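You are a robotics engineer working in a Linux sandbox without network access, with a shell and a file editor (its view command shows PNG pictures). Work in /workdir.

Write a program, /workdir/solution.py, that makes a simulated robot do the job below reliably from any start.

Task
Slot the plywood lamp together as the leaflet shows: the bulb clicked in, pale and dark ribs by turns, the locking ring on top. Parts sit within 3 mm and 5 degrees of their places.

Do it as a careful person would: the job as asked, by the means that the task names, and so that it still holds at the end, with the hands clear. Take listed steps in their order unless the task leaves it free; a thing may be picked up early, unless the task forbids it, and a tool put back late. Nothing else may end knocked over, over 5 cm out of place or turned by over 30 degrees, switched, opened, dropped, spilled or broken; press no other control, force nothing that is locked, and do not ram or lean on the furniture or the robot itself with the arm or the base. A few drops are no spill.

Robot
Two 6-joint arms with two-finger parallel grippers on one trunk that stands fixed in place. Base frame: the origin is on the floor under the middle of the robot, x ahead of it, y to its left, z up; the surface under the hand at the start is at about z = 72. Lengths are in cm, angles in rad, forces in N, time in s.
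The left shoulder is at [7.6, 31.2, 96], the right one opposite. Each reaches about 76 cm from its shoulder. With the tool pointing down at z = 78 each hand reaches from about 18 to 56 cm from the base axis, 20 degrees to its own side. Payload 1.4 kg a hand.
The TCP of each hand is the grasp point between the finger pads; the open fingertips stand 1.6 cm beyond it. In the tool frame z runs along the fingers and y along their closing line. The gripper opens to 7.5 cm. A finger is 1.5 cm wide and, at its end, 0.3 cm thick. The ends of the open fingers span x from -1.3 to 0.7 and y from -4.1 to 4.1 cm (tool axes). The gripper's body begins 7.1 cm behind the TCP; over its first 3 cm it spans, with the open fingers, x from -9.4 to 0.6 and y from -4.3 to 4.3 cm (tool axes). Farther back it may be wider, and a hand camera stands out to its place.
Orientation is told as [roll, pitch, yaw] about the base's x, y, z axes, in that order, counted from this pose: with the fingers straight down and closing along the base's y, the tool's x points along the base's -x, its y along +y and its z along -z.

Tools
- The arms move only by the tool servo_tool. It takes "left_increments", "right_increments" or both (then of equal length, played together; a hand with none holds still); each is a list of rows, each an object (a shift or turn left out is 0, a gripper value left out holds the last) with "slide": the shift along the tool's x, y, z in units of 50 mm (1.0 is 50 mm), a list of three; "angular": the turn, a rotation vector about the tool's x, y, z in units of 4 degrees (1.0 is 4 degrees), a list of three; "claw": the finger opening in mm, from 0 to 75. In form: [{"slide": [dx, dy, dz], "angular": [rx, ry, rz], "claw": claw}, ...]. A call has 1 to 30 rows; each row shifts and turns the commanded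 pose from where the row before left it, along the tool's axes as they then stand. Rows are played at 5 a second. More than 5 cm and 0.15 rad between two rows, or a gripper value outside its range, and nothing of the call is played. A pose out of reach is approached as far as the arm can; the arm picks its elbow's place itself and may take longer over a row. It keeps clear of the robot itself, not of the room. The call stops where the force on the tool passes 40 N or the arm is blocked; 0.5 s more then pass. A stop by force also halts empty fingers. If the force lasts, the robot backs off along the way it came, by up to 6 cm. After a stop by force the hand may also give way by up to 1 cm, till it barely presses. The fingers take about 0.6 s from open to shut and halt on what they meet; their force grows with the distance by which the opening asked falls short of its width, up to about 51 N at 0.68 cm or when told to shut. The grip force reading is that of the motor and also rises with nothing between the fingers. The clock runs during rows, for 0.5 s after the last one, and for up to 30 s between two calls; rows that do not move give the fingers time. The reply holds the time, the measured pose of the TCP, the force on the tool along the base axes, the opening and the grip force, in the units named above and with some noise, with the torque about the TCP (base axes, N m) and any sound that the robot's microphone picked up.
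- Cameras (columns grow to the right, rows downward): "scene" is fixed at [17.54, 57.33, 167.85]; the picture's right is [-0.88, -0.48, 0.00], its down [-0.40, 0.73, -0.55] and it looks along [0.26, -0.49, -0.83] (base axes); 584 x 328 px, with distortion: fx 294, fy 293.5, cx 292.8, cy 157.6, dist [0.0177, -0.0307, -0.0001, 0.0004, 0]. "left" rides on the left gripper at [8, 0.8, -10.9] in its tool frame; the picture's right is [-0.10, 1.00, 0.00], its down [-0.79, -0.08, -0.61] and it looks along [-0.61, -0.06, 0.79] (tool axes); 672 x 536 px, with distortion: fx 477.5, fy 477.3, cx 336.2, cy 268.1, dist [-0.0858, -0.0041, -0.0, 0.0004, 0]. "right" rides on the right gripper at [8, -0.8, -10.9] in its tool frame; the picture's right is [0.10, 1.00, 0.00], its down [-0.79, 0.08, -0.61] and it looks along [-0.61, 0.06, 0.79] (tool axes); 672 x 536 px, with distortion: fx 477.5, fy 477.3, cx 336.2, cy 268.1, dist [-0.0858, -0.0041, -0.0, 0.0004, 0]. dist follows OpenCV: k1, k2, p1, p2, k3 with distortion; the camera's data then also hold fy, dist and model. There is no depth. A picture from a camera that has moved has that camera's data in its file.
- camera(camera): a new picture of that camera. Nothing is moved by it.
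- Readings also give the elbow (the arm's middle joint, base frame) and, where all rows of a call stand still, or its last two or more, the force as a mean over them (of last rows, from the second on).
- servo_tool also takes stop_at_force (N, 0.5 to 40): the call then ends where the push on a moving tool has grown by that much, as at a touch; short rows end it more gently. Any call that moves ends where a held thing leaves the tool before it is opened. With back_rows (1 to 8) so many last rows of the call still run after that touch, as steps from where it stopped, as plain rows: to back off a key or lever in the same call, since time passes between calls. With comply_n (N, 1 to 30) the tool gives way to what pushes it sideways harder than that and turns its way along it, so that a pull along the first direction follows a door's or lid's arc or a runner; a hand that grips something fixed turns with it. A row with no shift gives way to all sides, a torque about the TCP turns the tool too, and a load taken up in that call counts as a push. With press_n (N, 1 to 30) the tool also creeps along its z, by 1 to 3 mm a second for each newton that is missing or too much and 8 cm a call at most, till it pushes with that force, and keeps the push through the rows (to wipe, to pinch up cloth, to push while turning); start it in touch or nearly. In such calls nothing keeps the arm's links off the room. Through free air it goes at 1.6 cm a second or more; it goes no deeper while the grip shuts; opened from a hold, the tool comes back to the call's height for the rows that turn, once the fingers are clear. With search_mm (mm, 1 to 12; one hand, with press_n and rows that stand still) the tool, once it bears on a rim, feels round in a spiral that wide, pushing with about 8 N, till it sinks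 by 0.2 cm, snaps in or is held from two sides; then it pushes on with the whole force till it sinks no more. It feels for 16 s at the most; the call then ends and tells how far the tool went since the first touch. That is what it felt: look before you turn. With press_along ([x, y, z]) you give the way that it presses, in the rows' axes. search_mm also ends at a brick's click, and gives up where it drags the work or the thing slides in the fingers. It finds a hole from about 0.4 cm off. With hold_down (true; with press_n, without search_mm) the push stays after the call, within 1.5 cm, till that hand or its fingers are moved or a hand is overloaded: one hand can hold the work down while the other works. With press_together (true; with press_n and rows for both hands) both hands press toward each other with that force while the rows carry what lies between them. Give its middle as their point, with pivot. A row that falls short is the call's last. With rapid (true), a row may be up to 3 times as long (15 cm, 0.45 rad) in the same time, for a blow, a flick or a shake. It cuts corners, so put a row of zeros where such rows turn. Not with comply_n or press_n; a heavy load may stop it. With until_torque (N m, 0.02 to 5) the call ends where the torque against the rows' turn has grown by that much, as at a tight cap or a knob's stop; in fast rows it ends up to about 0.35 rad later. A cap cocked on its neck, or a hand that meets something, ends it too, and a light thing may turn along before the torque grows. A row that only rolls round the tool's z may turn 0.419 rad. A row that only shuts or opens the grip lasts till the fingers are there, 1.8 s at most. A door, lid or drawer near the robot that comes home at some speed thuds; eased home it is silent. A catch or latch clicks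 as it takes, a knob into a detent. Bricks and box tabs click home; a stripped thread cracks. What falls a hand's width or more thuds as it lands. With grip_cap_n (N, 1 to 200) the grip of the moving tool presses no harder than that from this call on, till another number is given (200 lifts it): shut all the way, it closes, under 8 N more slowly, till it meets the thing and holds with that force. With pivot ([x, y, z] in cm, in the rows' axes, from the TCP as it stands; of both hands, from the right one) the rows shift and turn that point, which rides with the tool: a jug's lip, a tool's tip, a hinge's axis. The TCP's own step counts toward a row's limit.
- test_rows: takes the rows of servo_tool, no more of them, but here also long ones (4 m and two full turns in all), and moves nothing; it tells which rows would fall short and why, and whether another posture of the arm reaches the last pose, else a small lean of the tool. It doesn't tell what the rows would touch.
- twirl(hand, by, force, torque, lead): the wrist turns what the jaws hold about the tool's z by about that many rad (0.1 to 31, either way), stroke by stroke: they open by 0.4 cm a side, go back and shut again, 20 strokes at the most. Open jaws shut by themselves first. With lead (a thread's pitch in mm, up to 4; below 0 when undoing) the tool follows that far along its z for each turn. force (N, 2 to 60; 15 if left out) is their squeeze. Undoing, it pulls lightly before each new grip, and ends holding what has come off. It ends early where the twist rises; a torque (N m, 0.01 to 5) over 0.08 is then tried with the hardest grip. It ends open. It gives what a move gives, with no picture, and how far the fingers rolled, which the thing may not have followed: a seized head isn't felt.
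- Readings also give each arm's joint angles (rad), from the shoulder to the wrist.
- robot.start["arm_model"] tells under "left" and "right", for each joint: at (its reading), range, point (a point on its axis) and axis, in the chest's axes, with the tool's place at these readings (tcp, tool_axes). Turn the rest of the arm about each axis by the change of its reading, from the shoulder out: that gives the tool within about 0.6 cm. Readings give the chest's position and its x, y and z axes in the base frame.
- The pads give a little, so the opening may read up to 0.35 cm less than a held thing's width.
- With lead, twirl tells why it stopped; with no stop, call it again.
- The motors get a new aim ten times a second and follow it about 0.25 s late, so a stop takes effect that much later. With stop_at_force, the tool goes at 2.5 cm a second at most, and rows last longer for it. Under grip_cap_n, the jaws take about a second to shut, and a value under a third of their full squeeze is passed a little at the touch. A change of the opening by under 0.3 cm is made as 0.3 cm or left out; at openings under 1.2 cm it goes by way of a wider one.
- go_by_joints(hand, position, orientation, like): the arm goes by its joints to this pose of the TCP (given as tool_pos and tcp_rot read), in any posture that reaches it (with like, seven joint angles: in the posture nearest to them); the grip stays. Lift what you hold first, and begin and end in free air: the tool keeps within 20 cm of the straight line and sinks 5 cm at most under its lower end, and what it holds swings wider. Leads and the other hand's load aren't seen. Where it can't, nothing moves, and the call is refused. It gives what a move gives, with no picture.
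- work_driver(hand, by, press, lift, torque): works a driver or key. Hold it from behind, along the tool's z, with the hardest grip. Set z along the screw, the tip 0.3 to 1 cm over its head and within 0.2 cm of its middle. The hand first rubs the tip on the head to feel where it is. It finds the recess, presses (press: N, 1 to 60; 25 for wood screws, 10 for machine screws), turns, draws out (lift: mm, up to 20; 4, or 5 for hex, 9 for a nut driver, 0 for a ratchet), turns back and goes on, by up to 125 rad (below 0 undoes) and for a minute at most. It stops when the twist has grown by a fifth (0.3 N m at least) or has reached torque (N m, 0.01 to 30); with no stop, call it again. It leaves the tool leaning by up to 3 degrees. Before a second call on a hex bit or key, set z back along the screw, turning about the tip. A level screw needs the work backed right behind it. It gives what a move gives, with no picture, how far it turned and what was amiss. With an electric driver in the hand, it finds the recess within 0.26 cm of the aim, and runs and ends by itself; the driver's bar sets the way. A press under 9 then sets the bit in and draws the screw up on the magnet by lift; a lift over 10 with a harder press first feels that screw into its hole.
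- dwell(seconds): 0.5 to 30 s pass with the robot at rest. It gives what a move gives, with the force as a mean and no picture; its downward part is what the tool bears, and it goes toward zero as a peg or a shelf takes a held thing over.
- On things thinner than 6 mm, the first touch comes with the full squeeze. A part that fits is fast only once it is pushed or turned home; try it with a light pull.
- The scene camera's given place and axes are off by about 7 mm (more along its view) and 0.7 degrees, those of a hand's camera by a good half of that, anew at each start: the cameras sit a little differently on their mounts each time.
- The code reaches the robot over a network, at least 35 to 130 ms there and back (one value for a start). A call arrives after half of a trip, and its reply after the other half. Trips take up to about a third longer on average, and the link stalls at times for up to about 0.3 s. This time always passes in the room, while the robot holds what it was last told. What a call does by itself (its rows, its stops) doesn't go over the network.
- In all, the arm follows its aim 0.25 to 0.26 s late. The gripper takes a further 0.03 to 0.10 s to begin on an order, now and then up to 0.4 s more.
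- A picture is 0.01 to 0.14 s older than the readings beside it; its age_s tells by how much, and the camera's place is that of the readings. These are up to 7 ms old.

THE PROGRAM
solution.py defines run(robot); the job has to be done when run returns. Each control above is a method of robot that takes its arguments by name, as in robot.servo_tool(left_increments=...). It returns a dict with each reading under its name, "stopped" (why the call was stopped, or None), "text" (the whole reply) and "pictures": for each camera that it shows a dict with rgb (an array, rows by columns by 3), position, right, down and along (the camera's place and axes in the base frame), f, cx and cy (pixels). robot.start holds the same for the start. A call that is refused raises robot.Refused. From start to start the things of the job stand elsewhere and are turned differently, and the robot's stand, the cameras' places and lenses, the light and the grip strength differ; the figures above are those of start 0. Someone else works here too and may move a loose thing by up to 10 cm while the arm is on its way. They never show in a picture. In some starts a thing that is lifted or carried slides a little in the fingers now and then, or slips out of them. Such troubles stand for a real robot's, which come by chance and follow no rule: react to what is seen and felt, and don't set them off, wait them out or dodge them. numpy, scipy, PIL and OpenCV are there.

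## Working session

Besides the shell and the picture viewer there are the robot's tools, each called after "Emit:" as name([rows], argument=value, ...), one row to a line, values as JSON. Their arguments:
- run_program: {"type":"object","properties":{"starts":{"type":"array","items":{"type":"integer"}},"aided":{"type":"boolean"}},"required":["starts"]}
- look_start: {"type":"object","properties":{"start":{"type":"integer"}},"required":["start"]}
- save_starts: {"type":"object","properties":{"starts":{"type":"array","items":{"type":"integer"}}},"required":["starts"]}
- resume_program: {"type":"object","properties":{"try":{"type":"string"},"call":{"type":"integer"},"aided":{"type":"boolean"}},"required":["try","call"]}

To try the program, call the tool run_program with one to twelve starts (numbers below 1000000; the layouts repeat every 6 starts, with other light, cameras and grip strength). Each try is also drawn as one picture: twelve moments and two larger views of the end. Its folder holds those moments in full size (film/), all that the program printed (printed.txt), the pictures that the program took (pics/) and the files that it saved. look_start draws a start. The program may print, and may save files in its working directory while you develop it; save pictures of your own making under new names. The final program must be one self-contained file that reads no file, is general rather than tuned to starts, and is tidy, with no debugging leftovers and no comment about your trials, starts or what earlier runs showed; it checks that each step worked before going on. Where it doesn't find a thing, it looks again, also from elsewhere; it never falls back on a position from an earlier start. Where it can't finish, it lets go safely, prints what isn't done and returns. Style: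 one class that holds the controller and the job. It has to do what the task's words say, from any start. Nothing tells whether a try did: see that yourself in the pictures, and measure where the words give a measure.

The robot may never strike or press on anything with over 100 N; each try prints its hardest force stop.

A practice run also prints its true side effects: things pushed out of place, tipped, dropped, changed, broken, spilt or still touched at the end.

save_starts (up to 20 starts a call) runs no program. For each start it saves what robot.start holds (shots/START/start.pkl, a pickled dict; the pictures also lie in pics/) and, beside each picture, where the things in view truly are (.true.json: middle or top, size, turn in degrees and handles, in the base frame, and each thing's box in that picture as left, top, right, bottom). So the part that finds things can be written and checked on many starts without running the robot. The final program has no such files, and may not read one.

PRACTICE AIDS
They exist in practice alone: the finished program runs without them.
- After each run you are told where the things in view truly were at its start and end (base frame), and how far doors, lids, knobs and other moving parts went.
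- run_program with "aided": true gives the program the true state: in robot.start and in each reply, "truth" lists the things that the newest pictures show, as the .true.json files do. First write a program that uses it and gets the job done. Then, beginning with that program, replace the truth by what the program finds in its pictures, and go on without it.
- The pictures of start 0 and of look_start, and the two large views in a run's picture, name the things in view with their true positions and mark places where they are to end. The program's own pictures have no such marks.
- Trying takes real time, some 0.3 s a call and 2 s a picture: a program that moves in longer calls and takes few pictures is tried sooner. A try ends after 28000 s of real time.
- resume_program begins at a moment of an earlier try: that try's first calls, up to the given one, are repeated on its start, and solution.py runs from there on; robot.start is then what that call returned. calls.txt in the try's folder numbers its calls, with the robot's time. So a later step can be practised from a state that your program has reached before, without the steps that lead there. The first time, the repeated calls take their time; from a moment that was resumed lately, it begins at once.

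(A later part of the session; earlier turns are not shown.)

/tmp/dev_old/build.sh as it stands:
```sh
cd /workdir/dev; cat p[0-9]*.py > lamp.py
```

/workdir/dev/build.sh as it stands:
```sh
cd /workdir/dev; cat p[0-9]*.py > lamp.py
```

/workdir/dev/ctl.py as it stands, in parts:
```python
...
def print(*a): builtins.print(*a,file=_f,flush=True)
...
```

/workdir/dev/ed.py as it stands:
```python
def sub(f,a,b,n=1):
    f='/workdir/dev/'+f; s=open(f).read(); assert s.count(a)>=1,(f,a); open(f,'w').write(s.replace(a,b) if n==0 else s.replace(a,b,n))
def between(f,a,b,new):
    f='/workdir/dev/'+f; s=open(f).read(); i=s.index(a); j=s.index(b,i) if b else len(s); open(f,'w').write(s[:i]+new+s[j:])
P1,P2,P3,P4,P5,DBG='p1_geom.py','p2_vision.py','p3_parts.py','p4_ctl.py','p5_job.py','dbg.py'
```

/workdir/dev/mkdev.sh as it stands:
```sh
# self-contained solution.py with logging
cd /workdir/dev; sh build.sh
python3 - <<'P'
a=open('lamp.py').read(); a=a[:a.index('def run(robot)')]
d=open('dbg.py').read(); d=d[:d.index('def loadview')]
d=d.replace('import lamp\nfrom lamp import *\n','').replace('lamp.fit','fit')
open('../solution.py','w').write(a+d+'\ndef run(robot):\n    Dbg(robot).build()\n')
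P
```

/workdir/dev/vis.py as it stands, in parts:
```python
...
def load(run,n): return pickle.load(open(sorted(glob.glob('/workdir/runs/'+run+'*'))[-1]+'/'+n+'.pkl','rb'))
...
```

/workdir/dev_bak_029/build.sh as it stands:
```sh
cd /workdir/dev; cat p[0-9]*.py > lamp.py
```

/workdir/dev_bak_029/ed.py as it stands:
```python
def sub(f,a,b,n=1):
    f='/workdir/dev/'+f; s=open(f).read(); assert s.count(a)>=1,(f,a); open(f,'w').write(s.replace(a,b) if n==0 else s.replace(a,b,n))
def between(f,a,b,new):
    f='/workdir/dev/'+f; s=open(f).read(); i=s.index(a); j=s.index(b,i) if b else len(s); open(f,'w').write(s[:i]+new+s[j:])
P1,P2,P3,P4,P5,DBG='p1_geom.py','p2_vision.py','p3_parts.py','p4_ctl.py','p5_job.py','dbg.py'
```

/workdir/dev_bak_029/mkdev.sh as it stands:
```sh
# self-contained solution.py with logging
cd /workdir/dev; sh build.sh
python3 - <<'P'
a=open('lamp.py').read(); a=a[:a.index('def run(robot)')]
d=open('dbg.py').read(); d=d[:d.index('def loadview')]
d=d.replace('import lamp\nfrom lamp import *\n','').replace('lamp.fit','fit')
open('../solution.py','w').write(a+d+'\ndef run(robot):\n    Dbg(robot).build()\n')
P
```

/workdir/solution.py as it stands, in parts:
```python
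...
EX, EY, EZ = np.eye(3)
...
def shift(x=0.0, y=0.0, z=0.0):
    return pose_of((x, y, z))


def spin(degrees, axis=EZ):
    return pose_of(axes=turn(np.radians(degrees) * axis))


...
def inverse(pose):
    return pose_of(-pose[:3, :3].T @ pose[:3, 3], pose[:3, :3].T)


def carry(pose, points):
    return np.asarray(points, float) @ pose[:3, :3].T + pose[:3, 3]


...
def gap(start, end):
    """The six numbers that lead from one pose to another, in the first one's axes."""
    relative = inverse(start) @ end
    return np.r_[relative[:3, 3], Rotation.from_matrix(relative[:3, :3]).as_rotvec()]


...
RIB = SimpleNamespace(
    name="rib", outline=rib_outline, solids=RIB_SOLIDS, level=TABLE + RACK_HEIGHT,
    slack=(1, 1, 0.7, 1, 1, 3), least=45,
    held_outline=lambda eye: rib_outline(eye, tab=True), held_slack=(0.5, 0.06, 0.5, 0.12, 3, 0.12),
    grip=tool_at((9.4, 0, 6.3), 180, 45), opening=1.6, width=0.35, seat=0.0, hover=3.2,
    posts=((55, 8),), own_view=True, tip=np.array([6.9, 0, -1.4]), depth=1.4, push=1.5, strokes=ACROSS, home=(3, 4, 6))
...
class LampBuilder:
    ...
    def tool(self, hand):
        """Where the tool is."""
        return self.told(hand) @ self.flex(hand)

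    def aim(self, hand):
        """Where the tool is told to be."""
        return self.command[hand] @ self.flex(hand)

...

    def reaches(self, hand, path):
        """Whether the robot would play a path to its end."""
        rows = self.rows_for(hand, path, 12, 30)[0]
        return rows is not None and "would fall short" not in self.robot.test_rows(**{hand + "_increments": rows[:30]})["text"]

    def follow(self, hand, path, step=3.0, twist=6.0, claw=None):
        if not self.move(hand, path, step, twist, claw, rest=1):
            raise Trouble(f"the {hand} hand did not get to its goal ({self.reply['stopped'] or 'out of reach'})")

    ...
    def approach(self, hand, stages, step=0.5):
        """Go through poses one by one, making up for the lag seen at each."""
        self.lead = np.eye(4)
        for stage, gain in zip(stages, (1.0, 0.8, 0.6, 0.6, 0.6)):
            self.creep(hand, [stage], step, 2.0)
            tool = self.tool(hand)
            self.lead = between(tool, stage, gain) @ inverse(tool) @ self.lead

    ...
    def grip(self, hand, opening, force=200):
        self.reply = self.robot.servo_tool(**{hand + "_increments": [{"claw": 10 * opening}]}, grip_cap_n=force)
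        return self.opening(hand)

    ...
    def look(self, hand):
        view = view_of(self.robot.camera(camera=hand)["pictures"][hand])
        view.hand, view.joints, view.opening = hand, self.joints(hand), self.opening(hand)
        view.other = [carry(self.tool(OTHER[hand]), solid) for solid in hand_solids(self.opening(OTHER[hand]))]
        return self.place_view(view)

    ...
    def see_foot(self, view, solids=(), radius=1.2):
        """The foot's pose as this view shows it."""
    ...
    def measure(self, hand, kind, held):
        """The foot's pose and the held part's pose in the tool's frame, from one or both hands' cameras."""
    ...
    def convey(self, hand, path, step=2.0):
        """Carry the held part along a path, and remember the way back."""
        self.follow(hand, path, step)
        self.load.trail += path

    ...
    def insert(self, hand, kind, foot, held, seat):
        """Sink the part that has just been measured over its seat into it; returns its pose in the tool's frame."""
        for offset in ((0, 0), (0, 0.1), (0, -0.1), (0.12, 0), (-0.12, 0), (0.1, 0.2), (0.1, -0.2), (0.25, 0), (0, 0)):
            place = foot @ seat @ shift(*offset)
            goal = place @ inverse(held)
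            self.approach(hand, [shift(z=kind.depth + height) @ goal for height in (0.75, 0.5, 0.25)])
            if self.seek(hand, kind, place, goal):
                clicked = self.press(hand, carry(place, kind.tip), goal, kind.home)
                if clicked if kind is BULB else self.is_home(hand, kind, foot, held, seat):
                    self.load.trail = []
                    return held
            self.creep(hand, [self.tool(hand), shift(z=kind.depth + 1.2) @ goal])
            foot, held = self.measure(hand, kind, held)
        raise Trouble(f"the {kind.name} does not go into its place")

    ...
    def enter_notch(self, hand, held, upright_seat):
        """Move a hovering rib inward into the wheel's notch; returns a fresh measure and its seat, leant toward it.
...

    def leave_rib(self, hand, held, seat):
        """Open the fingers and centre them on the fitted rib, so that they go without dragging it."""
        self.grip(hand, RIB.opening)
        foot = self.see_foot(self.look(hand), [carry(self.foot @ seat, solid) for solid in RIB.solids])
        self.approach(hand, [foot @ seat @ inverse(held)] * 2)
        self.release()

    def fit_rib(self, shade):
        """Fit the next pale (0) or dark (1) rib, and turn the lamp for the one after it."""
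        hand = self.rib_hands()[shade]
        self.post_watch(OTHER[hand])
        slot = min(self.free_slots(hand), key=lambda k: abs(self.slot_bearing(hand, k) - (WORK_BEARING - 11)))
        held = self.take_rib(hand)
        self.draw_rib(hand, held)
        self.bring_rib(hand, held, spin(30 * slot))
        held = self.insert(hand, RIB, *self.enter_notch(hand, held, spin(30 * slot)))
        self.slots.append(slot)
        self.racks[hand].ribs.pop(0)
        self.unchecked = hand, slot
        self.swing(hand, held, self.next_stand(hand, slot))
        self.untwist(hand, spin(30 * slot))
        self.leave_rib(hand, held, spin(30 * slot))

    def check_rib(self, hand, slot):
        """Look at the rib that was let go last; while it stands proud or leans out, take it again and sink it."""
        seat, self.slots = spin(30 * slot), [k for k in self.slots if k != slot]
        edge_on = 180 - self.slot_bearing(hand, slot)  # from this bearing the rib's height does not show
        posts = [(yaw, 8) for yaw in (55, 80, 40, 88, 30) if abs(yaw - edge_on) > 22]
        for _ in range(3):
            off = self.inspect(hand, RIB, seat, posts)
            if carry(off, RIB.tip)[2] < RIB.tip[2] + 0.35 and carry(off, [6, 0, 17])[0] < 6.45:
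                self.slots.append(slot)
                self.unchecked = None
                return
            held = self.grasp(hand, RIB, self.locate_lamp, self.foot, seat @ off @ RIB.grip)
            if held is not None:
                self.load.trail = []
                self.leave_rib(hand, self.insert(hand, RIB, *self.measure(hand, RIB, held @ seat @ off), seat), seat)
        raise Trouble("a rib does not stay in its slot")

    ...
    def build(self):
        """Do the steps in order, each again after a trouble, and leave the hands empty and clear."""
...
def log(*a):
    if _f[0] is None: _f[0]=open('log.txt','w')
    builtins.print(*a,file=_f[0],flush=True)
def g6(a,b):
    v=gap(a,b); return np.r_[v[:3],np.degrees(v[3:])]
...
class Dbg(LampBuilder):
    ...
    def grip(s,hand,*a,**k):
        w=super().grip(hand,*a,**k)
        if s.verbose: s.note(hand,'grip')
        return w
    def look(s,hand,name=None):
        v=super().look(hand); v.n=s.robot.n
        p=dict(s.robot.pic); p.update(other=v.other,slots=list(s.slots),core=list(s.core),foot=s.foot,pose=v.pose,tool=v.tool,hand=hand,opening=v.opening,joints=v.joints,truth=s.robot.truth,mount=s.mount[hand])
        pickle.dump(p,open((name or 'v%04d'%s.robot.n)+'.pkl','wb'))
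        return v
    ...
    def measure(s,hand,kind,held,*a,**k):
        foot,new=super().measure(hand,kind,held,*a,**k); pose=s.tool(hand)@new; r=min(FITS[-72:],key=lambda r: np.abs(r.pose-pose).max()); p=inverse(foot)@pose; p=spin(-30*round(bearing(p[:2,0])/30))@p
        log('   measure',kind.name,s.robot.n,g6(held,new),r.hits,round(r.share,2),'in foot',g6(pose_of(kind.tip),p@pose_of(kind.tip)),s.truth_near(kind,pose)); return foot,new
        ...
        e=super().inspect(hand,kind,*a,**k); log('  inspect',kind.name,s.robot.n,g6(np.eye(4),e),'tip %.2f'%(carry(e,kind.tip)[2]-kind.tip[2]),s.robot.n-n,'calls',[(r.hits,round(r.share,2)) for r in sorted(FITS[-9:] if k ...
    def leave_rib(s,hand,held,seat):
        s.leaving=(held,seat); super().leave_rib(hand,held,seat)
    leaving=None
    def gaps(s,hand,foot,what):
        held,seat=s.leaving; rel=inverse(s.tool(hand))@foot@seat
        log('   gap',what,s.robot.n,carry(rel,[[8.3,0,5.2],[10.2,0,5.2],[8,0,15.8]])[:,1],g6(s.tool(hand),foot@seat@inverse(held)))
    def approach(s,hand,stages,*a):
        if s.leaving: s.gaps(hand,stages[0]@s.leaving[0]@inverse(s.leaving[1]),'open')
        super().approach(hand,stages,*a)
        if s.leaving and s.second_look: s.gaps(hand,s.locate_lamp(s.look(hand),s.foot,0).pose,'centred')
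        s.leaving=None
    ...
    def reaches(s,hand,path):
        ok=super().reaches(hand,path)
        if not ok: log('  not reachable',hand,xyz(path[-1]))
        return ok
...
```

```bash
cd /workdir && cat dev/p1_geom.py dev/p2_vision.py
```

```text
from contextlib import suppress
from functools import partial
from types import SimpleNamespace

import cv2
import numpy as np
from scipy.ndimage import map_coordinates
from scipy.optimize import least_squares
from scipy.spatial import ConvexHull
from scipy.spatial.transform import Rotation

HANDS = ("left", "right")
OTHER = {"left": "right", "right": "left"}
SIDE = {"left": 1, "right": -1}
JOINTS = [0, 1, 3, 4, 5, 6]  # the third of the seven readings is a dummy
STIFFNESS = np.array([80.0, 80, 80, 15, 12, 12])  # of the joints, N m per rad
EX, EY, EZ = np.eye(3)
TOOL_DOWN = np.diag([-1.0, 1.0, -1.0])
TABLE = 72.0
CLEAR = 95.0  # an empty hand at this height passes over every part
WORK_X = 44.0  # how far ahead of the robot the lamp stands while it is built
WORK_BEARING = 152.0  # from the lamp to the slot that the left hand fills; mirrored for the right

# ------------------------------------------------------------------ poses (4 x 4, cm)


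def turn(vector):
    """Rotation matrix of a rotation vector."""
    return cv2.Rodrigues(np.asarray(vector, float))[0]


def pose_of(place=(0, 0, 0), axes=None):
    pose = np.eye(4)
    pose[:3, 3] = place
    if axes is not None:
        pose[:3, :3] = axes
    return pose


def shift(x=0.0, y=0.0, z=0.0):
    return pose_of((x, y, z))


def spin(degrees, axis=EZ):
    return pose_of(axes=turn(np.radians(degrees) * axis))


def tool_at(place, yaw=0.0, tilt=0.0):
    """Tool pose whose fingers point down and, by `tilt` degrees, toward the bearing `yaw`."""
    return pose_of(place) @ spin(yaw) @ spin(-tilt, EY) @ pose_of(axes=TOOL_DOWN)


def inverse(pose):
    return pose_of(-pose[:3, :3].T @ pose[:3, 3], pose[:3, :3].T)


def carry(pose, points):
    return np.asarray(points, float) @ pose[:3, :3].T + pose[:3, 3]


def step_of(vector):
    """Pose of a shift and a rotation vector, six numbers in all."""
    return pose_of(vector[:3], turn(vector[3:]))


def gap(start, end):
    """The six numbers that lead from one pose to another, in the first one's axes."""
    relative = inverse(start) @ end
    return np.r_[relative[:3, 3], Rotation.from_matrix(relative[:3, :3]).as_rotvec()]


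def between(start, end, share):
    return start @ step_of(gap(start, end) * share)


def bearing(vector):
    return np.degrees(np.arctan2(vector[1], vector[0]))


def heading(degrees):
    return np.array([np.cos(np.radians(degrees)), np.sin(np.radians(degrees)), 0.0])


def wrap(degrees, period=360.0):
    return (degrees + period / 2) % period - period / 2


def upright(pose, height=None):
    """The same place and heading with the z axis vertical."""
    place = np.r_[pose[:2, 3], pose[2, 3] if height is None else height]
    return pose_of(place) @ spin(bearing(pose[:2, 0] + [pose[1, 1], -pose[0, 1]]))


def raised(pose, height=CLEAR):
    return shift(z=max(0.0, height - pose[2, 3])) @ pose


def clearance(solids, points):
    """About how far the nearest of the points lies from convex solids (negative: inside)."""
    points = np.c_[points, np.ones(len(points))]
    return min((points @ ConvexHull(solid).equations.T).max(1).min() for solid in solids)


def square(axes):
    """The rotation matrix nearest to rounded axes."""
    left, _, right = np.linalg.svd(axes)
    return left @ right


# ------------------------------------------------------------------ arm kinematics


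def chain_of(start, hand):
    model = start["arm_model"][hand]
    chest = pose_of(start["chest position"], square(np.array(start["chest axes"]).T))
    axes = np.array(model["axis"])[JOINTS] @ chest[:3, :3].T
    return SimpleNamespace(
        zero=np.array(model["at"])[JOINTS], limits=np.array(model["range"])[JOINTS],
        points=carry(chest, np.array(model["point"])[JOINTS]),
        axes=axes / np.linalg.norm(axes, axis=1)[:, None],
        tool=chest @ pose_of(model["tcp"], square(np.array(model["tool_axes"]).T)))


def forward(chain, joints):
    """Tool pose, and a point on and the direction of each joint's axis."""
    rotation, offset = np.eye(3), np.zeros(3)
    points, axes = np.zeros((2, 6, 3))
    for i in range(6):
        points[i], axes[i] = rotation @ chain.points[i] + offset, rotation @ chain.axes[i]
        bend = turn(axes[i] * (joints[i] - chain.zero[i]))
        rotation, offset = bend @ rotation, bend @ (offset - points[i]) + points[i]
    return pose_of(offset, rotation) @ chain.tool, points, axes


def solve_joints(chain, goal, joints=(0, 0.6, 1.3, 0.9, 1.57, 0)):
    """Joint angles for a tool pose and their least distance from a limit (negative: out of reach)."""
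    joints = np.array(joints, float)
    weights = np.array([1, 1, 1, 20, 20, 20])
    for _ in range(50):
        pose, points, axes = forward(chain, joints)
        error = (gap(pose, goal).reshape(2, 3) @ pose[:3, :3].T).ravel() * weights
        if error @ error < 1e-6:
            break
        jacobian = np.c_[np.cross(axes, pose[:3, 3] - points), axes].T * weights[:, None]
        change = np.linalg.solve(jacobian.T @ jacobian + 0.3 * np.eye(6), jacobian.T @ error)
        joints += change * min(1.0, 0.4 / np.abs(change).max())
        joints[2] = max(joints[2], 0.0)
    margin = np.minimum(joints - chain.limits[:, 0], chain.limits[:, 1] - joints).min()
    return joints, margin if error @ error < 0.01 else -1.0


def flex(chain, joints, faults):
    """True tool pose in the frame of the read one, from six joint offsets and four sags."""
    pose, points, axes = forward(chain, joints)
    hand = 0.75 * points[5] + 0.25 * pose[:3, 3]
    masses = np.array([[0, 0, 0], [1, 0.8, 1], [1, 0.8, 0], [1, 0, 0], [1, 0, 0], [0, 0, 0]])
    levers = masses @ np.array([hand, points[3], points[2]]) - masses.sum(1)[:, None] * points
    torques = levers[:, 0] * axes[:, 1] - levers[:, 1] * axes[:, 0]
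    sag = np.r_[0, faults[6:] / [100, 50, 10, 10], 0] * torques
    return inverse(pose) @ forward(chain, joints + faults[:6] + sag)[0]


# ------------------------------------------------------------------ pictures and edge fitting
# An outline is an array with one row per edge point: place (3), tangent (3), the direction
# toward the brighter or warmer side (3), and which of the following the edge shows in.

BRIGHT, WARM, EITHER, PALE = range(4)  # brighter, warmer, any change, brighter or warmer
GRIPPER_ROW = 425  # the gripper's body covers the picture from this row on


def camera_pose(picture):
    return pose_of(picture["position"], square(np.array([picture[k] for k in ("right", "down", "along")]).T))


def view_of(picture):
    rgb = picture["rgb"].astype(np.float32)
    grey = cv2.GaussianBlur(cv2.cvtColor(rgb, cv2.COLOR_RGB2GRAY), (0, 0), 0.6)
    warm = 250 * (0.7 * rgb[..., 0] + 0.3 * rgb[..., 1] - rgb[..., 2]) / (rgb.max(2) + 60)
    return SimpleNamespace(
        rgb=rgb, layers=(grey, cv2.GaussianBlur(warm, (0, 0), 0.9)), told=camera_pose(picture),
        lens=np.array([[picture["f"], 0, picture["cx"]], [0, picture["fy"], picture["cy"]], [0, 0, 1.0]]),
        dist=np.array(picture["dist"], float), free=np.ones(grey.shape, np.uint8), responses=None)


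def pixels(view, points):
    """Pixels of points given in the camera's frame."""
    depth = np.maximum(points[..., 2], 0.5)
    x, y = points[..., 0] / depth, points[..., 1] / depth
    k1, k2, p1, p2, k3 = view.dist
    rr = np.minimum(x * x + y * y, 2.0)
    gain = 1 + rr * (k1 + rr * (k2 + rr * k3))
    u = x * gain + 2 * p1 * x * y + p2 * (rr + 2 * x * x)
    v = y * gain + 2 * p2 * x * y + p1 * (rr + 2 * y * y)
    return np.stack([view.lens[0, 0] * u + view.lens[0, 2], view.lens[1, 1] * v + view.lens[1, 2]], -1)


def project(view, points):
    return pixels(view, carry(inverse(view.pose), points))


def is_free(view, uv):
    """Which pixels lie in the picture and are not known to be covered."""
    height, width = view.free.shape
    u = np.clip(uv[..., 0] + 0.5, 0, width - 1).astype(int)
    v = np.clip(uv[..., 1] + 0.5, 0, height - 1).astype(int)
    return (view.free[v, u] > 0) & (u > 2) & (v > 2) & (u < width - 3) & (v < height - 3)


def shades(view, layer, points):
    """A layer's values where points show; 0 where they do not."""
    uv = project(view, points)
    return map_coordinates(view.layers[layer], uv.T[::-1], order=1) * is_free(view, uv)


def covered(view, solids, margin=3):
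    """A copy of the view with convex solids (arrays of points) marked as covering it."""
    free = view.free.copy()
    for solid in solids:
        points = carry(inverse(view.pose), solid)
        if points[:, 2].min() > 1:
            hull = cv2.convexHull(np.clip(pixels(view, points), -3000, 3000).astype(np.int32))
            cv2.fillConvexPoly(free, hull, 0)
            cv2.polylines(free, [hull], True, 0, 2 * margin + 1)
    return SimpleNamespace(**{**vars(view), "free": free})


def line(start, end, count, side, layer=BRIGHT):
    start, end = np.array(start, float), np.array(end, float)
    share = (np.arange(count)[:, None] + 0.7) / (count + 0.4)
    rest = np.r_[(end - start) / np.linalg.norm(end - start), side, layer]
    return np.c_[start + share * (end - start), np.tile(rest, (count, 1))]


def arc(radius, height, degrees, outward, layer=BRIGHT):
    """Points of a level circle; `outward` is 1 if the outside is the brighter side, else -1."""
    angles = np.radians(np.asarray(degrees, float))
    out = np.c_[np.cos(angles), np.sin(angles), 0 * angles]
    return np.c_[radius * out + height * EZ, np.cross(EZ, out), outward * out, np.full(len(out), layer)]


def any_edge(outline):
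    """The same outline, whichever of its sides is the brighter."""
    return np.c_[outline[:, :9], np.full(len(outline), EITHER)]


def placed(pose, outline):
    axes = pose[:3, :3].T
    return np.c_[carry(pose, outline[:, :3]), outline[:, 3:6] @ axes, outline[:, 6:9] @ axes, outline[:, 9]]


def draw(view, outline, relative):
    """Pixels and unit normals (toward the brighter side) of an outline posed in the camera's frame."""
    axes = relative[:3, :3].T
    points = carry(relative, outline[:, :3])
    uv = pixels(view, points)
    along = pixels(view, points + 0.01 * outline[:, 3:6] @ axes) - uv
    aside = pixels(view, points + 0.01 * outline[:, 6:9] @ axes) - uv
    normal = along[..., ::-1] * [1, -1] / (np.linalg.norm(along, axis=-1, keepdims=True) + 1e-9)
    return uv, normal * np.where((normal * aside).sum(-1, keepdims=True) < 0, -1, 1)


def find_edges(view, outline, relative, reach):
    """For the outline's visible points, the nearest fitting edges within `reach` pixels."""
    uv, normal = draw(view, outline, relative)
    seen = is_free(view, uv)
    outline, uv, normal = outline[seen], uv[seen], normal[seen]
    offsets = np.arange(-reach - 1.0, reach + 1.1, 0.5)
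    spots = uv[:, None] + offsets[:, None] * normal[:, None]
    grey, warm = (map_coordinates(layer, [spots[..., 1], spots[..., 0]], order=1, mode="nearest")
                  for layer in view.layers)
    grey, warm = grey[:, 2:] - grey[:, :-2], warm[:, 2:] - warm[:, :-2]
    slope = np.choose(outline[:, 9:].astype(int), [grey, warm, np.hypot(grey, warm), np.maximum(grey, warm)])
    before, middle, after = slope[:, :-2], slope[:, 1:-1], slope[:, 2:]
    peaks = (middle >= before) & (middle > after) & (middle > 3.5) & is_free(view, spots[:, 2:-2])
    merit = np.where(peaks, np.sqrt(np.abs(middle)) * np.exp(-0.7 * (offsets[2:-2] / reach) ** 2), 0)
    best = np.arange(len(uv)), merit.argmax(1)
    bend = np.minimum(before[best] - 2 * middle[best] + after[best], -1e-6)
    offset = offsets[2:-2][best[1]] + 0.5 * np.clip(0.5 * (before[best] - after[best]) / bend, -0.5, 0.5)
    found = merit[best] > 0
    return SimpleNamespace(points=outline[found, :3], normal=normal[found], seen=len(uv),
                           target=(uv + offset[:, None] * normal)[found])


def fit(views, outline_of, guess, slack, reaches=(8, 5, 3, 2)):
    """Refine a thing's pose until its outline lies on the edges of the pictures.

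    `outline_of(eye)` gives the outline as seen from a place in the thing's frame; `slack` says how
    far the pose may differ from the guess (x, y, z in cm, then turns about them in degrees)."""
    stiffness = np.diag(1 / (np.array(slack) * np.r_[1, 1, 1, np.radians([1, 1, 1])]) ** 2)
    pose = guess
    for reach in reaches:
        marks = [find_edges(view, outline_of((inverse(pose) @ view.pose)[:3, 3]), inverse(view.pose) @ pose, reach)
                 for view in views]
        for _ in range(4):
            rows, misses = [], []
            for view, mark in zip(views, marks):
                relative = inverse(view.pose) @ pose
                points = carry(relative, mark.points)
                uv = pixels(view, points)
                pull = np.stack([((pixels(view, points + 1e-3 * axis) - uv) * mark.normal).sum(1) / 1e-3
                                 for axis in relative[:3, :3].T], 1)
                rows.append(np.c_[pull, np.cross(mark.points, pull)])
                misses.append(((mark.target - uv) * mark.normal).sum(1))
            rows, misses = np.vstack(rows), np.concatenate(misses)
            scale = 0.2 * reach + 0.1
            weights = 1 / (1 + (misses / scale) ** 2) / (scale + 0.3) ** 2
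            normal_matrix = rows.T @ (weights[:, None] * rows) + stiffness
            change = rows.T @ (weights * misses) + stiffness @ gap(pose, guess)
            pose = pose @ step_of(np.linalg.solve(normal_matrix, change))
    hits, seen = int((np.abs(misses) < 1.0).sum()), sum(mark.seen for mark in marks)
    return SimpleNamespace(pose=pose, hits=hits, seen=seen, share=hits / max(seen, 1), score=hits - 0.5 * (seen - hits))


def edge_responses(view):
    """For each kind of edge and 16 directions: how clearly such an edge shows near each pixel."""
    if view.responses is None:
        slopes = [cv2.resize(np.dstack(np.gradient(cv2.GaussianBlur(layer, (0, 0), 0.7))[::-1]), None, fx=0.5,
                             fy=0.5, interpolation=cv2.INTER_AREA) for layer in view.layers]
        maps = np.zeros((4, 16) + slopes[0].shape[:2], np.float32)
        for layer, slope in enumerate(slopes):
            strength = np.linalg.norm(slope, axis=2) + 1e-6
            for k in range(16):
                agreement = np.maximum(slope @ heading(22.5 * k)[:2] / strength, 0) ** 8
                near = cv2.dilate((agreement * np.clip(strength / 4 - 0.3, 0, 1)).astype(np.float32), np.ones((3, 3)))
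                maps[layer, k] = cv2.GaussianBlur(near, (0, 0), 0.7)
        maps[PALE] = maps[:2].max(0)
        maps[EITHER] = np.maximum(maps[PALE], np.roll(maps[PALE], 8, 0))
        view.responses = maps
    return view.responses


def search(view, outline_of, middle, radius, yaws=(0,), pitch=0.35, count=3):
    """The likeliest few poses of a thing within `radius` of the pose `middle`, turned by one of `yaws`."""
    maps = edge_responses(view)
    steps = pitch * np.arange(-(radius // pitch), radius // pitch + 1)
    spots = np.stack(np.meshgrid(steps, steps, [0.0]), -1).reshape(-1, 3)
    spots = spots[np.linalg.norm(spots, axis=1) <= radius]
    to_camera = inverse(view.pose) @ middle
    seen_at = carry(to_camera, spots)
    spots = spots[(np.abs(seen_at[:, :2]) < 0.8 * seen_at[:, 2:] + 8).all(1)]
    tiles = np.round(spots[:, :2] / 7) @ [1000, 1]
    found = []
    for tile in np.unique(tiles):
        group = spots[tiles == tile]
        centre = group.mean(0)
        offsets = ((group - centre) @ to_camera[:3, :3].T).astype(np.float32)
        for yaw in yaws:
            relative = to_camera @ pose_of(centre) @ spin(yaw)
            outline = outline_of(inverse(relative)[:3, 3])
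            outline = outline[np.linspace(0, len(outline) - 1, min(len(outline), 80)).astype(int)]
            normal = draw(view, outline, relative)[1]
            direction = np.round(np.arctan2(normal[:, 1], normal[:, 0]) * 8 / np.pi).astype(int) % 16
            uv = pixels(view, carry(relative, outline[:, :3]).astype(np.float32) + offsets[:, None])
            seen = is_free(view, uv)
            u, v = (np.where(seen, uv[..., k] / 2, 0).astype(int) for k in (0, 1))
            score = (maps[outline[:, 9].astype(int), direction, v, u] * seen).sum(1) / (seen.sum(1) + 0.3 * len(outline))
            found.append((score.max(), middle @ pose_of(group[score.argmax()]) @ spin(yaw)))
    return [pose for _, pose in sorted(found, key=lambda item: -item[0])[:count]]
```

```bash
cd /workdir/dev && python3 - <<'E'
from ed import *
between(P5,'    def leave_rib(','    def fit_rib(','''    def leave_rib(self, hand, held, seat):
        """Open the fingers and, if one of them still lies near the fitted rib, centre them so that they cannot drag it."""
        self.grip(hand, RIB.opening)
        foot = self.see_foot(self.look(hand), [carry(self.foot @ seat, solid) for solid in RIB.solids])
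        goal = foot @ seat @ inverse(held)
        if abs(gap(self.tool(hand), goal)[1]) > 0.3:
            self.approach(hand, [goal, goal])
        self.release()

''')
sub(P5,'''                self.load.trail = []
                self.leave_rib(hand, self.insert(hand, RIB, *self.measure(hand, RIB, held @ seat @ off), seat), seat)
''','''                self.convey(hand, [shift(z=2.4) @ self.tool(hand)], 0.4)
                held = self.insert(hand, RIB, *self.enter_notch(hand, held @ seat @ off, seat))
                self.leave_rib(hand, held, seat)
''')
sub(P5,"while it stands proud or leans out, take it again and sink it.","while it stands proud or leans out, take it and fit it again.")
between(DBG,'    def leave_rib(','    def reaches(','''    def leave_rib(s,hand,held,seat):
        s.leaving=(held,seat); super().leave_rib(hand,held,seat)
    leaving=None
    def release(s):
        if s.leaving:
            held,seat=s.leaving; log('   gap',s.robot.n,g6(s.tool(s.load.hand),s.foot@seat@inverse(held))); s.leaving=None
        super().release()
''')
E
cat > spoil.txt <<'E'
class Spoil(Dbg):
    "development test of the remedies: leaves some ribs leaning or proud on purpose"
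    def untwist(s,hand,seat):
        super().untwist(hand,seat)
        n=len(s.slots); place=s.foot@seat; t=s.aim(hand)
        if n in (2,5,8,12):
            lean={2:4.5,5:6,8:5,12:5.5}[n]; piv=shift(8.39)
            ms=[shift(z=0.7),shift(z=0.7)@piv@spin(lean,EY)@inverse(piv),shift(z=0.1)@piv@spin(lean,EY)@inverse(piv)]
            s.follow(hand,[place@m@inverse(place)@t for m in ms],0.3,1.5); log('  SPOILT lean')
        if n in (10,):
            s.follow(hand,[place@shift(*d)@inverse(place)@t for d in ((0,0,2.0),(0.6,0,2.0),(0.6,0,1.4))],0.4); log('  SPOILT proud')
def run(robot):
    Spoil(robot).build()
E
sh mkdev.sh; python3 - <<'E'
s=open('/workdir/solution.py').read(); s=s[:s.rindex('def run(robot)')]+open('/workdir/dev/spoil.txt').read(); open('/workdir/solution.py','w').write(s)
E
python3 -c "import ast;ast.parse(open('/workdir/solution.py').read())"; tail -20 /workdir/solution.py
```

```text
        super().release()
    def reaches(s,hand,path):
        ok=super().reaches(hand,path)
        if not ok: log('  not reachable',hand,xyz(path[-1]))
        return ok
    def true(s,name,k=0): return [x for x in s.robot.truth if x['name']==name][k]

class Spoil(Dbg):
    "development test of the remedies: leaves some ribs leaning or proud on purpose"
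    def untwist(s,hand,seat):
        super().untwist(hand,seat)
        n=len(s.slots); place=s.foot@seat; t=s.aim(hand)
        if n in (2,5,8,12):
            lean={2:4.5,5:6,8:5,12:5.5}[n]; piv=shift(8.39)
            ms=[shift(z=0.7),shift(z=0.7)@piv@spin(lean,EY)@inverse(piv),shift(z=0.1)@piv@spin(lean,EY)@inverse(piv)]
            s.follow(hand,[place@m@inverse(place)@t for m in ms],0.3,1.5); log('  SPOILT lean')
        if n in (10,):
            s.follow(hand,[place@shift(*d)@inverse(place)@t for d in ((0,0,2.0),(0.6,0,2.0),(0.6,0,1.4))],0.4); log('  SPOILT proud')
def run(robot):
    Spoil(robot).build()
```

Emit:
run_program(starts=[53,44])

```text
start 53: the program ran to its end; ended at 1256 s after 939 calls; force stops 0; side effects: none; picture: runs/035_start53/film.png
truly, at the start (base frame, cm): lamp foot middle [41.2, -2.1, 73.2], turned -101.0 degrees; diffuser tube middle [59.6, -2.8, 80.0], turned -73.0 degrees; notched wheel middle [38.5, -34.1, 73.7], turned -84.0 degrees; pale rib middle [54.3, 34.9, 81.9], turned -179.0 degrees; pale rib middle [54.4, 31.3, 81.9], turned -179.0 degrees; pale rib middle [54.5, 27.7, 81.9], turned -179.0 degrees; pale rib middle [54.6, 24.1, 81.9], turned -179.0 degrees; pale rib middle [54.7, 20.5, 81.9], turned -179.0 degrees; pale rib middle [54.8, 16.9, 81.9], turned -179.0 degrees; dark rib middle [50.0, -24.3, 81.9], turned -180.0 degrees; dark rib middle [50.0, -27.9, 81.9], turned -180.0 degrees; dark rib middle [50.1, -31.5, 81.9], turned -180.0 degrees; dark rib middle [50.1, -35.1, 81.9], turned -180.0 degrees; dark rib middle [50.1, -38.7, 81.9], turned -180.0 degrees; dark rib middle [50.1, -42.3, 81.9], turned -180.0 degrees; locking ring middle [39.9, 22.3, 73.3], turned -78.0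 degrees
truly, at the end (base frame, cm): lamp foot middle [43.4, -2.7, 73.2], turned -104.0 degrees; diffuser tube middle [43.4, -2.7, 81.0], turned -55.0 degrees; notched wheel middle [43.4, -2.7, 89.9], turned -46.0 degrees; pale rib middle [45.4, 4.8, 82.5], turned 75.0 degrees; pale rib middle [50.9, -0.7, 82.5], turned 15.0 degrees; pale rib middle [48.8, -8.2, 82.5], turned -45.0 degrees; pale rib middle [41.4, -10.2, 82.5], turned -105.0 degrees; pale rib middle [35.9, -4.7, 82.4], turned -165.0 degrees; pale rib middle [37.9, 2.8, 82.5], turned 135.0 degrees; dark rib middle [35.9, -0.7, 82.4], turned 165.0 degrees; dark rib middle [41.4, 4.8, 82.5], turned 105.0 degrees; dark rib middle [48.9, 2.7, 82.5], turned 45.0 degrees; dark rib middle [50.9, -4.7, 82.5], turned -15.0 degrees; dark rib middle [45.4, -10.2, 82.5], turned -75.0 degrees; dark rib middle [38.0, -8.2, 82.4], turned -134.0 degrees; locking ring middle [43.5, -2.6, 90.5], turned -45.0 degrees
The lamp is built.

start 44: the program ran to its end; ended at 1226 s after 859 calls; force stops 0; side effects: none; picture: runs/035_start44/film.png
truly, at the start (base frame, cm): lamp foot middle [43.5, -2.8, 73.2], turned -83.0 degrees; diffuser tube middle [58.9, -13.8, 80.0], turned -105.0 degrees; notched wheel middle [37.0, -30.2, 73.7], turned -76.0 degrees; pale rib middle [52.9, 31.2, 81.9], turned -161.0 degrees; pale rib middle [54.1, 27.8, 81.9], turned -161.0 degrees; pale rib middle [55.3, 24.4, 81.9], turned -161.0 degrees; pale rib middle [56.5, 20.9, 81.9], turned -161.0 degrees; pale rib middle [57.6, 17.5, 81.9], turned -161.0 degrees; pale rib middle [58.8, 14.1, 81.9], turned -161.0 degrees; dark rib middle [50.6, -27.1, 81.9], turned -162.0 degrees; dark rib middle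 [51.7, -30.5, 81.9], turned -162.0 degrees; dark rib middle [52.8, -33.9, 81.9], turned -162.0 degrees; dark rib middle [53.9, -37.3, 81.9], turned -162.0 degrees; dark rib middle [55.0, -40.8, 81.9], turned -162.0 degrees; dark rib middle [56.1, -44.2, 81.9], turned -162.0 degrees; locking ring middle [37.5, 23.8, 73.3], turned -94.0 degrees
truly, at the end (base frame, cm): lamp foot middle [44.1, -3.5, 73.2], turned -85.0 degrees; diffuser tube middle [44.2, -3.5, 81.0], turned -98.0 degrees; notched wheel middle [44.1, -3.4, 89.9], turned -57.0 degrees; pale rib middle [43.5, 4.3, 82.5], turned 95.0 degrees; pale rib middle [50.5, 0.9, 82.5], turned 35.0 degrees; pale rib middle [51.1, -6.8, 82.5], turned -25.0 degrees; pale rib middle [44.7, -11.2, 82.5], turned -85.0 degrees; pale rib middle [37.8, -7.8, 82.5], turned -145.0 degrees; pale rib middle [37.1, -0.1, 82.5], turned 155.0 degrees; dark rib middle [36.4, -4.1, 82.5], turned -175.0 degrees; dark rib middle [39.7, 2.9, 82.5], turned 125.0 degrees; dark rib middle [47.5, 3.5, 82.5], turned 64.0 degrees; dark rib middle [51.8, -2.9, 82.5], turned 5.0 degrees; dark rib middle [48.5, -9.8, 82.5], turned -55.0 degrees; dark rib middle [40.8, -10.5, 82.5], turned -115.0 degrees; locking ring middle [44.2, -3.4, 90.5], turned -26.0 degrees
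The lamp is built.
```

```bash
cd /workdir; ls runs | tail -4; for s in 53 44; do echo S$s; grep -E "SPOILT|inspect rib|grasp rib|TROUBLE|=====.*check" runs/035_start$s/log.txt | cut -c1-170 | grep -A4 SPOILT; done
```

```text
034_start59
034_start60
035_start44
035_start53
S53
  SPOILT lean
===== checking a rib 58.659412023
  inspect rib 261 [-0.05 -0.01 -0.11 -0.39 -0.28 -0.64] tip -0.07 3 calls [(148, 0.97), (139, 0.91)] top -0.13
  grasp rib 273 yaw -1 [ 0.13 -0.02 -0.1  -0.07  0.27 -0.09] 0.32
===== checking a rib 63.933441648
--
  SPOILT lean
===== checking a rib 74.290648179
  inspect rib 407 [-0.04 -0.07 -0.1   0.81 -0.17 -0.3 ] tip -0.08 3 calls [(142, 0.97), (141, 0.96)] top -0.09
  grasp rib 419 yaw -1 [ 0.37 -0.   -0.06  0.1   0.32  0.01] 0.34
===== checking a rib 79.42722406
--
  SPOILT lean
===== checking a rib 91.568519361
  inspect rib 558 [ 0.1   0.14  0.81 -0.27  4.84 -0.82] tip 0.23 3 calls [(124, 0.92), (124, 0.92)] top 1.51
  grasp rib 568 yaw 87 [ 0.04  0.08  0.02 -0.12 -0.16 -0.14] 0.32
  inspect rib 595 [-0.04  0.14 -0.02  0.29  0.28 -0.53] tip -0.05 3 calls [(136, 0.93), (135, 0.92)] top 0.04
--
  SPOILT proud
===== checking a rib 111.557662582
  inspect rib 710 [ 0.24  0.14  1.15 -0.31 -0.91 -0.67] tip 1.26 3 calls [(136, 0.94), (136, 0.94)] top -0.03
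  grasp rib 720 yaw 86 [ 0.04  0.07  0.04 -0.16  0.06 -0.2 ] 0.32
  inspect rib 748 [-0.01  0.1   0.07  0.56  0.34 -0.31] tip 0.03 3 calls [(143, 0.94), (131, 0.86)] top 0.09
--
  SPOILT lean
===== checking a rib 131.507240175
  inspect rib 869 [ 0.14  0.06  1.05 -1.26  5.66 -0.04] tip 0.38 3 calls [(145, 0.96), (144, 0.95)] top 1.79
  grasp rib 879 yaw 43 [ 0.18  0.    0.02 -0.    0.26  0.24] 0.34
  inspect rib 907 [-0.04 -0.03 -0.01 -0.    0.24  0.02] tip -0.04 3 calls [(144, 0.95), (126, 0.83)] top 0.03
S44
  SPOILT lean
===== checking a rib 57.94063228
  inspect rib 261 [ 0.04 -0.04  0.06 -0.22  0.18  0.03] tip 0.04 3 calls [(147, 0.97), (146, 0.96)] top 0.09
  grasp rib 274 yaw 16 [-0.17 -0.05 -0.    0.01 -0.32 -0.02] 0.33
===== checking a rib 63.072028479
--
  SPOILT lean
===== checking a rib 73.011429756
  inspect rib 409 [-0.02 -0.06  0.06  0.03  0.26  0.01] tip 0.03 3 calls [(146, 0.96), (145, 0.95)] top 0.06
  grasp rib 421 yaw 16 [-0.06 -0.01 -0.    0.2   0.32  0.07] 0.33
===== checking a rib 77.562807486
--
  SPOILT lean
===== checking a rib 89.462743577
  inspect rib 553 [ 0.01  0.11  0.05  0.1   0.38 -0.46] tip 0.01 3 calls [(143, 0.94), (131, 0.86)] top 0.13
  grasp rib 565 yaw 17 [ 0.22  0.09 -0.01 -0.14  0.29 -0.06] 0.33
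===== checking a rib 95.50949838
--
  SPOILT proud
===== checking a rib 101.683838103
  inspect rib 649 [ 0.48  0.08  1.23  0.41 -1.91  0.54] tip 1.47 3 calls [(132, 0.92), (122, 0.85)] top -0.09
  grasp rib 659 yaw 89 [ 0.02  0.04 -0.01  0.2   0.27  0.03] 0.33
  inspect rib 686 [ 0.03 -0.03  0.12  1.89  0.35  0.22] tip 0.08 3 calls [(143, 0.94), (101, 0.66)] top 0.14
--
  SPOILT lean
===== checking a rib 117.933641001
  inspect rib 786 [ 0.13 -0.06  0.95  0.5   5.14  0.76] tip 0.34 3 calls [(139, 0.91), (137, 0.9)] top 1.63
  grasp rib 796 yaw 65 [ 0.14  0.01 -0.07  0.19  0.16 -0.  ] 0.33
  inspect rib 827 [ 0.05 -0.07  0.16  1.27  0.5   0.59] tip 0.10 5 calls [(147, 0.97), (147, 0.97)] top 0.21
```

```bash
cd /workdir
cp -r dev dev_bak_035; cd dev; sh build.sh; cat > lint.py <<'E'
import ast,re,sys,collections
src=open(sys.argv[1]).read(); t=ast.parse(src)
for i,l in enumerate(src.split('\n'),1):
    if len(l)>120: print('LONG',i,len(l),l.strip())
    if l!=l.rstrip(): print('TRAIL',i)
words=collections.Counter(re.findall(r'[A-Za-z_]\w*',src))
loads=collections.Counter(n.id for n in ast.walk(t) if isinstance(n,ast.Name) and isinstance(n.ctx,ast.Load))
attrs=collections.Counter(n.attr for n in ast.walk(t) if isinstance(n,ast.Attribute) and isinstance(n.ctx,ast.Load))
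for n in t.body:
    names=[]
    if isinstance(n,ast.FunctionDef): names=[n.name]
    if isinstance(n,ast.Assign): names=[x.id for x in ast.walk(n) if isinstance(x,ast.Name) and isinstance(x.ctx,ast.Store)]
    if isinstance(n,(ast.Import,ast.ImportFrom)): names=[a.asname or a.name for a in n.names]
    for k in names:
        if not loads[k]: print('UNUSED',k)
    if isinstance(n,ast.ClassDef):
        for m in n.body:
            if isinstance(m,ast.FunctionDef) and not attrs[m.name]: print('UNUSED METHOD',m.name)
for n in ast.walk(t):
    if isinstance(n,ast.Attribute) and isinstance(n.ctx,ast.Store) and not attrs[n.attr]: print('UNUSED ATTR',n.attr,n.lineno)
    if isinstance(n,ast.Call) and getattr(n.func,'id','')=='SimpleNamespace':
        for k in n.keywords:
            if k.arg and not attrs[k.arg]: print('UNUSED FIELD',k.arg,n.lineno)
    if isinstance(n,ast.FunctionDef):
        ld={x.id for x in ast.walk(n) if isinstance(x,ast.Name) and isinstance(x.ctx,ast.Load)}
        st={x.id for x in ast.walk(n) if isinstance(x,ast.Name) and isinstance(x.ctx,ast.Store)}|{a.arg for a in n.args.args}
        for k in st-ld-{'_','self'}: print('UNUSED LOCAL',n.name,k)
        if not ast.get_docstring(n) and n.end_lineno-n.lineno>5: print('NODOC',n.name,n.lineno)
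E
python3 lint.py lamp.py
```

```text
LONG 356 121 score = (maps[outline[:, 9].astype(int), direction, v, u] * seen).sum(1) / (seen.sum(1) + 0.3 * len(outline))
LONG 576 121 #   posts: from which bearings and at what heights the other hand looks at it there; own_view: the holding hand looks too
LONG 590 130 posts=((84, 6), (48, 6)), own_view=False, tip=-TUBE_LENGTH * EZ, depth=RECESS_DEPTH, push=2.0, strokes=SPIRAL, home=(3, 4, 6))
LONG 597 131 posts=((55, 8),), own_view=False, tip=-(WHEEL_DISC + WHEEL_PLUG) * EZ, depth=WHEEL_PLUG, push=1.5, strokes=SPIRAL, home=(3, 4))
LONG 643 122 change = least_squares(lambda x: np.r_[(project(view, carry(guess @ step_of(x), model)) - target).ravel(), 8 * x[3:]],
LONG 663 121 self.told_mount = {hand: inverse(self.told(hand)) @ camera_pose(robot.start["pictures"][hand]) for hand in HANDS}
LONG 750 127 return rows is not None and "would fall short" not in self.robot.test_rows(**{hand + "_increments": rows[:30]})["text"]
LONG 952 131 result = self.locate(view, rack_outline, shift(60, 28 * side, RIB.level) @ spin(180), RIB.slack, 25, range(-39, 40, 3))
LONG 954 131 faces = np.vstack([carry(result.pose @ rack_place(k), np.linspace((7.3, 0, 1), (8.5, 0, 9), 9)) for k in range(6)])
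LONG 967 123 fits = [fit([view], rib_outline, pose @ ribs[k] @ spin(lean, EX), (0.03, 0.05, 0.03, 0.7, 0.1, 0.1), (5, 3, 2))
LONG 976 126 points += [carry(rack.pose, np.linspace((x, -RACK_END, 0), (x, RACK_END, 0), 9)) for x in (RACK_BACK, RACK_FRONT)]
LONG 985 127 return self.locate(view, lambda eye: lamp_outline(eye, self.slots, self.core), guess, (1, 1, 1, 1, 1, 2), radius, yaws)
LONG 1047 122 foot = self.see_foot(view, [carry(self.foot @ start, solid) for start in starts for solid in kind.solids])
LONG 1060 132 beside = carry(pose, np.vstack([arc(radius, -RING_THICKNESS, np.arange(0, 360, 3), 1)[:, :3] for radius in (5.8, 9.2)]))
LONG 1070 121 choices.append((min(room, 2.5) + 4 * min(self.margin(hand, poses[1]), 0.25) - abs(aside) / 100, grip, poses))
LONG 1254 122 self.creep(hand, [self.pushing(hand, pose, point, push) for pose in (pose_of(-travel) @ goal, goal)], 0.5)
LONG 1274 123 result = see(self.look(hand), upright(rack.pose, RIB.level), radius, (0,) if radius < 6 else range(-24, 25, 4))
LONG 1306 129 knots = np.linspace((np.hypot(*edge[:2]), bearing(edge), bearing(first[:2, 0]), 1), (11.5, -30 * side, -20 * side, 1), 4)
LONG 1308 121 path = [self.foot @ seat @ pose_of(radius * heading(angle) + (RIB.hover + height) * EZ) @ spin(yaw) @ shift(-5.2)
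LONG 1315 121 wheel = fit([view], self.visible(wheel_outline, level), foot @ level, (0.3, 0.3, 0.2, 1, 1, 3), (14, 8, 5, 3, 2))
LONG 1350 125 turns = [wrap(SIDE[worker] * (WORK_BEARING - self.slot_bearing(worker, k))) for k in self.free_slots(worker)]
LONG 1366 131 motions = [pose_of(centre + share * travel - 0.15 * EZ) @ spin(share * turn_by) @ pose_of(-centre) for share in shares]
LONG 1367 126 twisted = pose_of(tool[:3, 3]) @ spin(np.clip(turn_by, -5.5, 5.5)) @ pose_of(axes=tool[:3, :3])  # the grip yields
LONG 1382 123 self.follow(hand, [place @ spin(0.45 * bearing(wheel[:2, 0]), EX) @ inverse(place) @ self.aim(hand)], 0.2, 0.6)
LONG 1385 123 """Open the fingers and, if one of them still lies near the fitted rib, centre them so that they cannot drag it."""
LONG 1445 121 """Check that the ring lies on the ribs' shoulders, and press it down with shut fingers where it stands proud."""
LONG 1473 124 steps += [(kind.name, partial(self.fit_core, kind)) for kind in (BULB, TUBE, WHEEL) if kind.name not in self.fitted]
UNUSED METHOD __init__
UNUSED run
NODOC chain_of 113
NODOC view_of 175
NODOC __init__ 657
NODOC prepare 1461
UNUSED FIELD rgb 179
```

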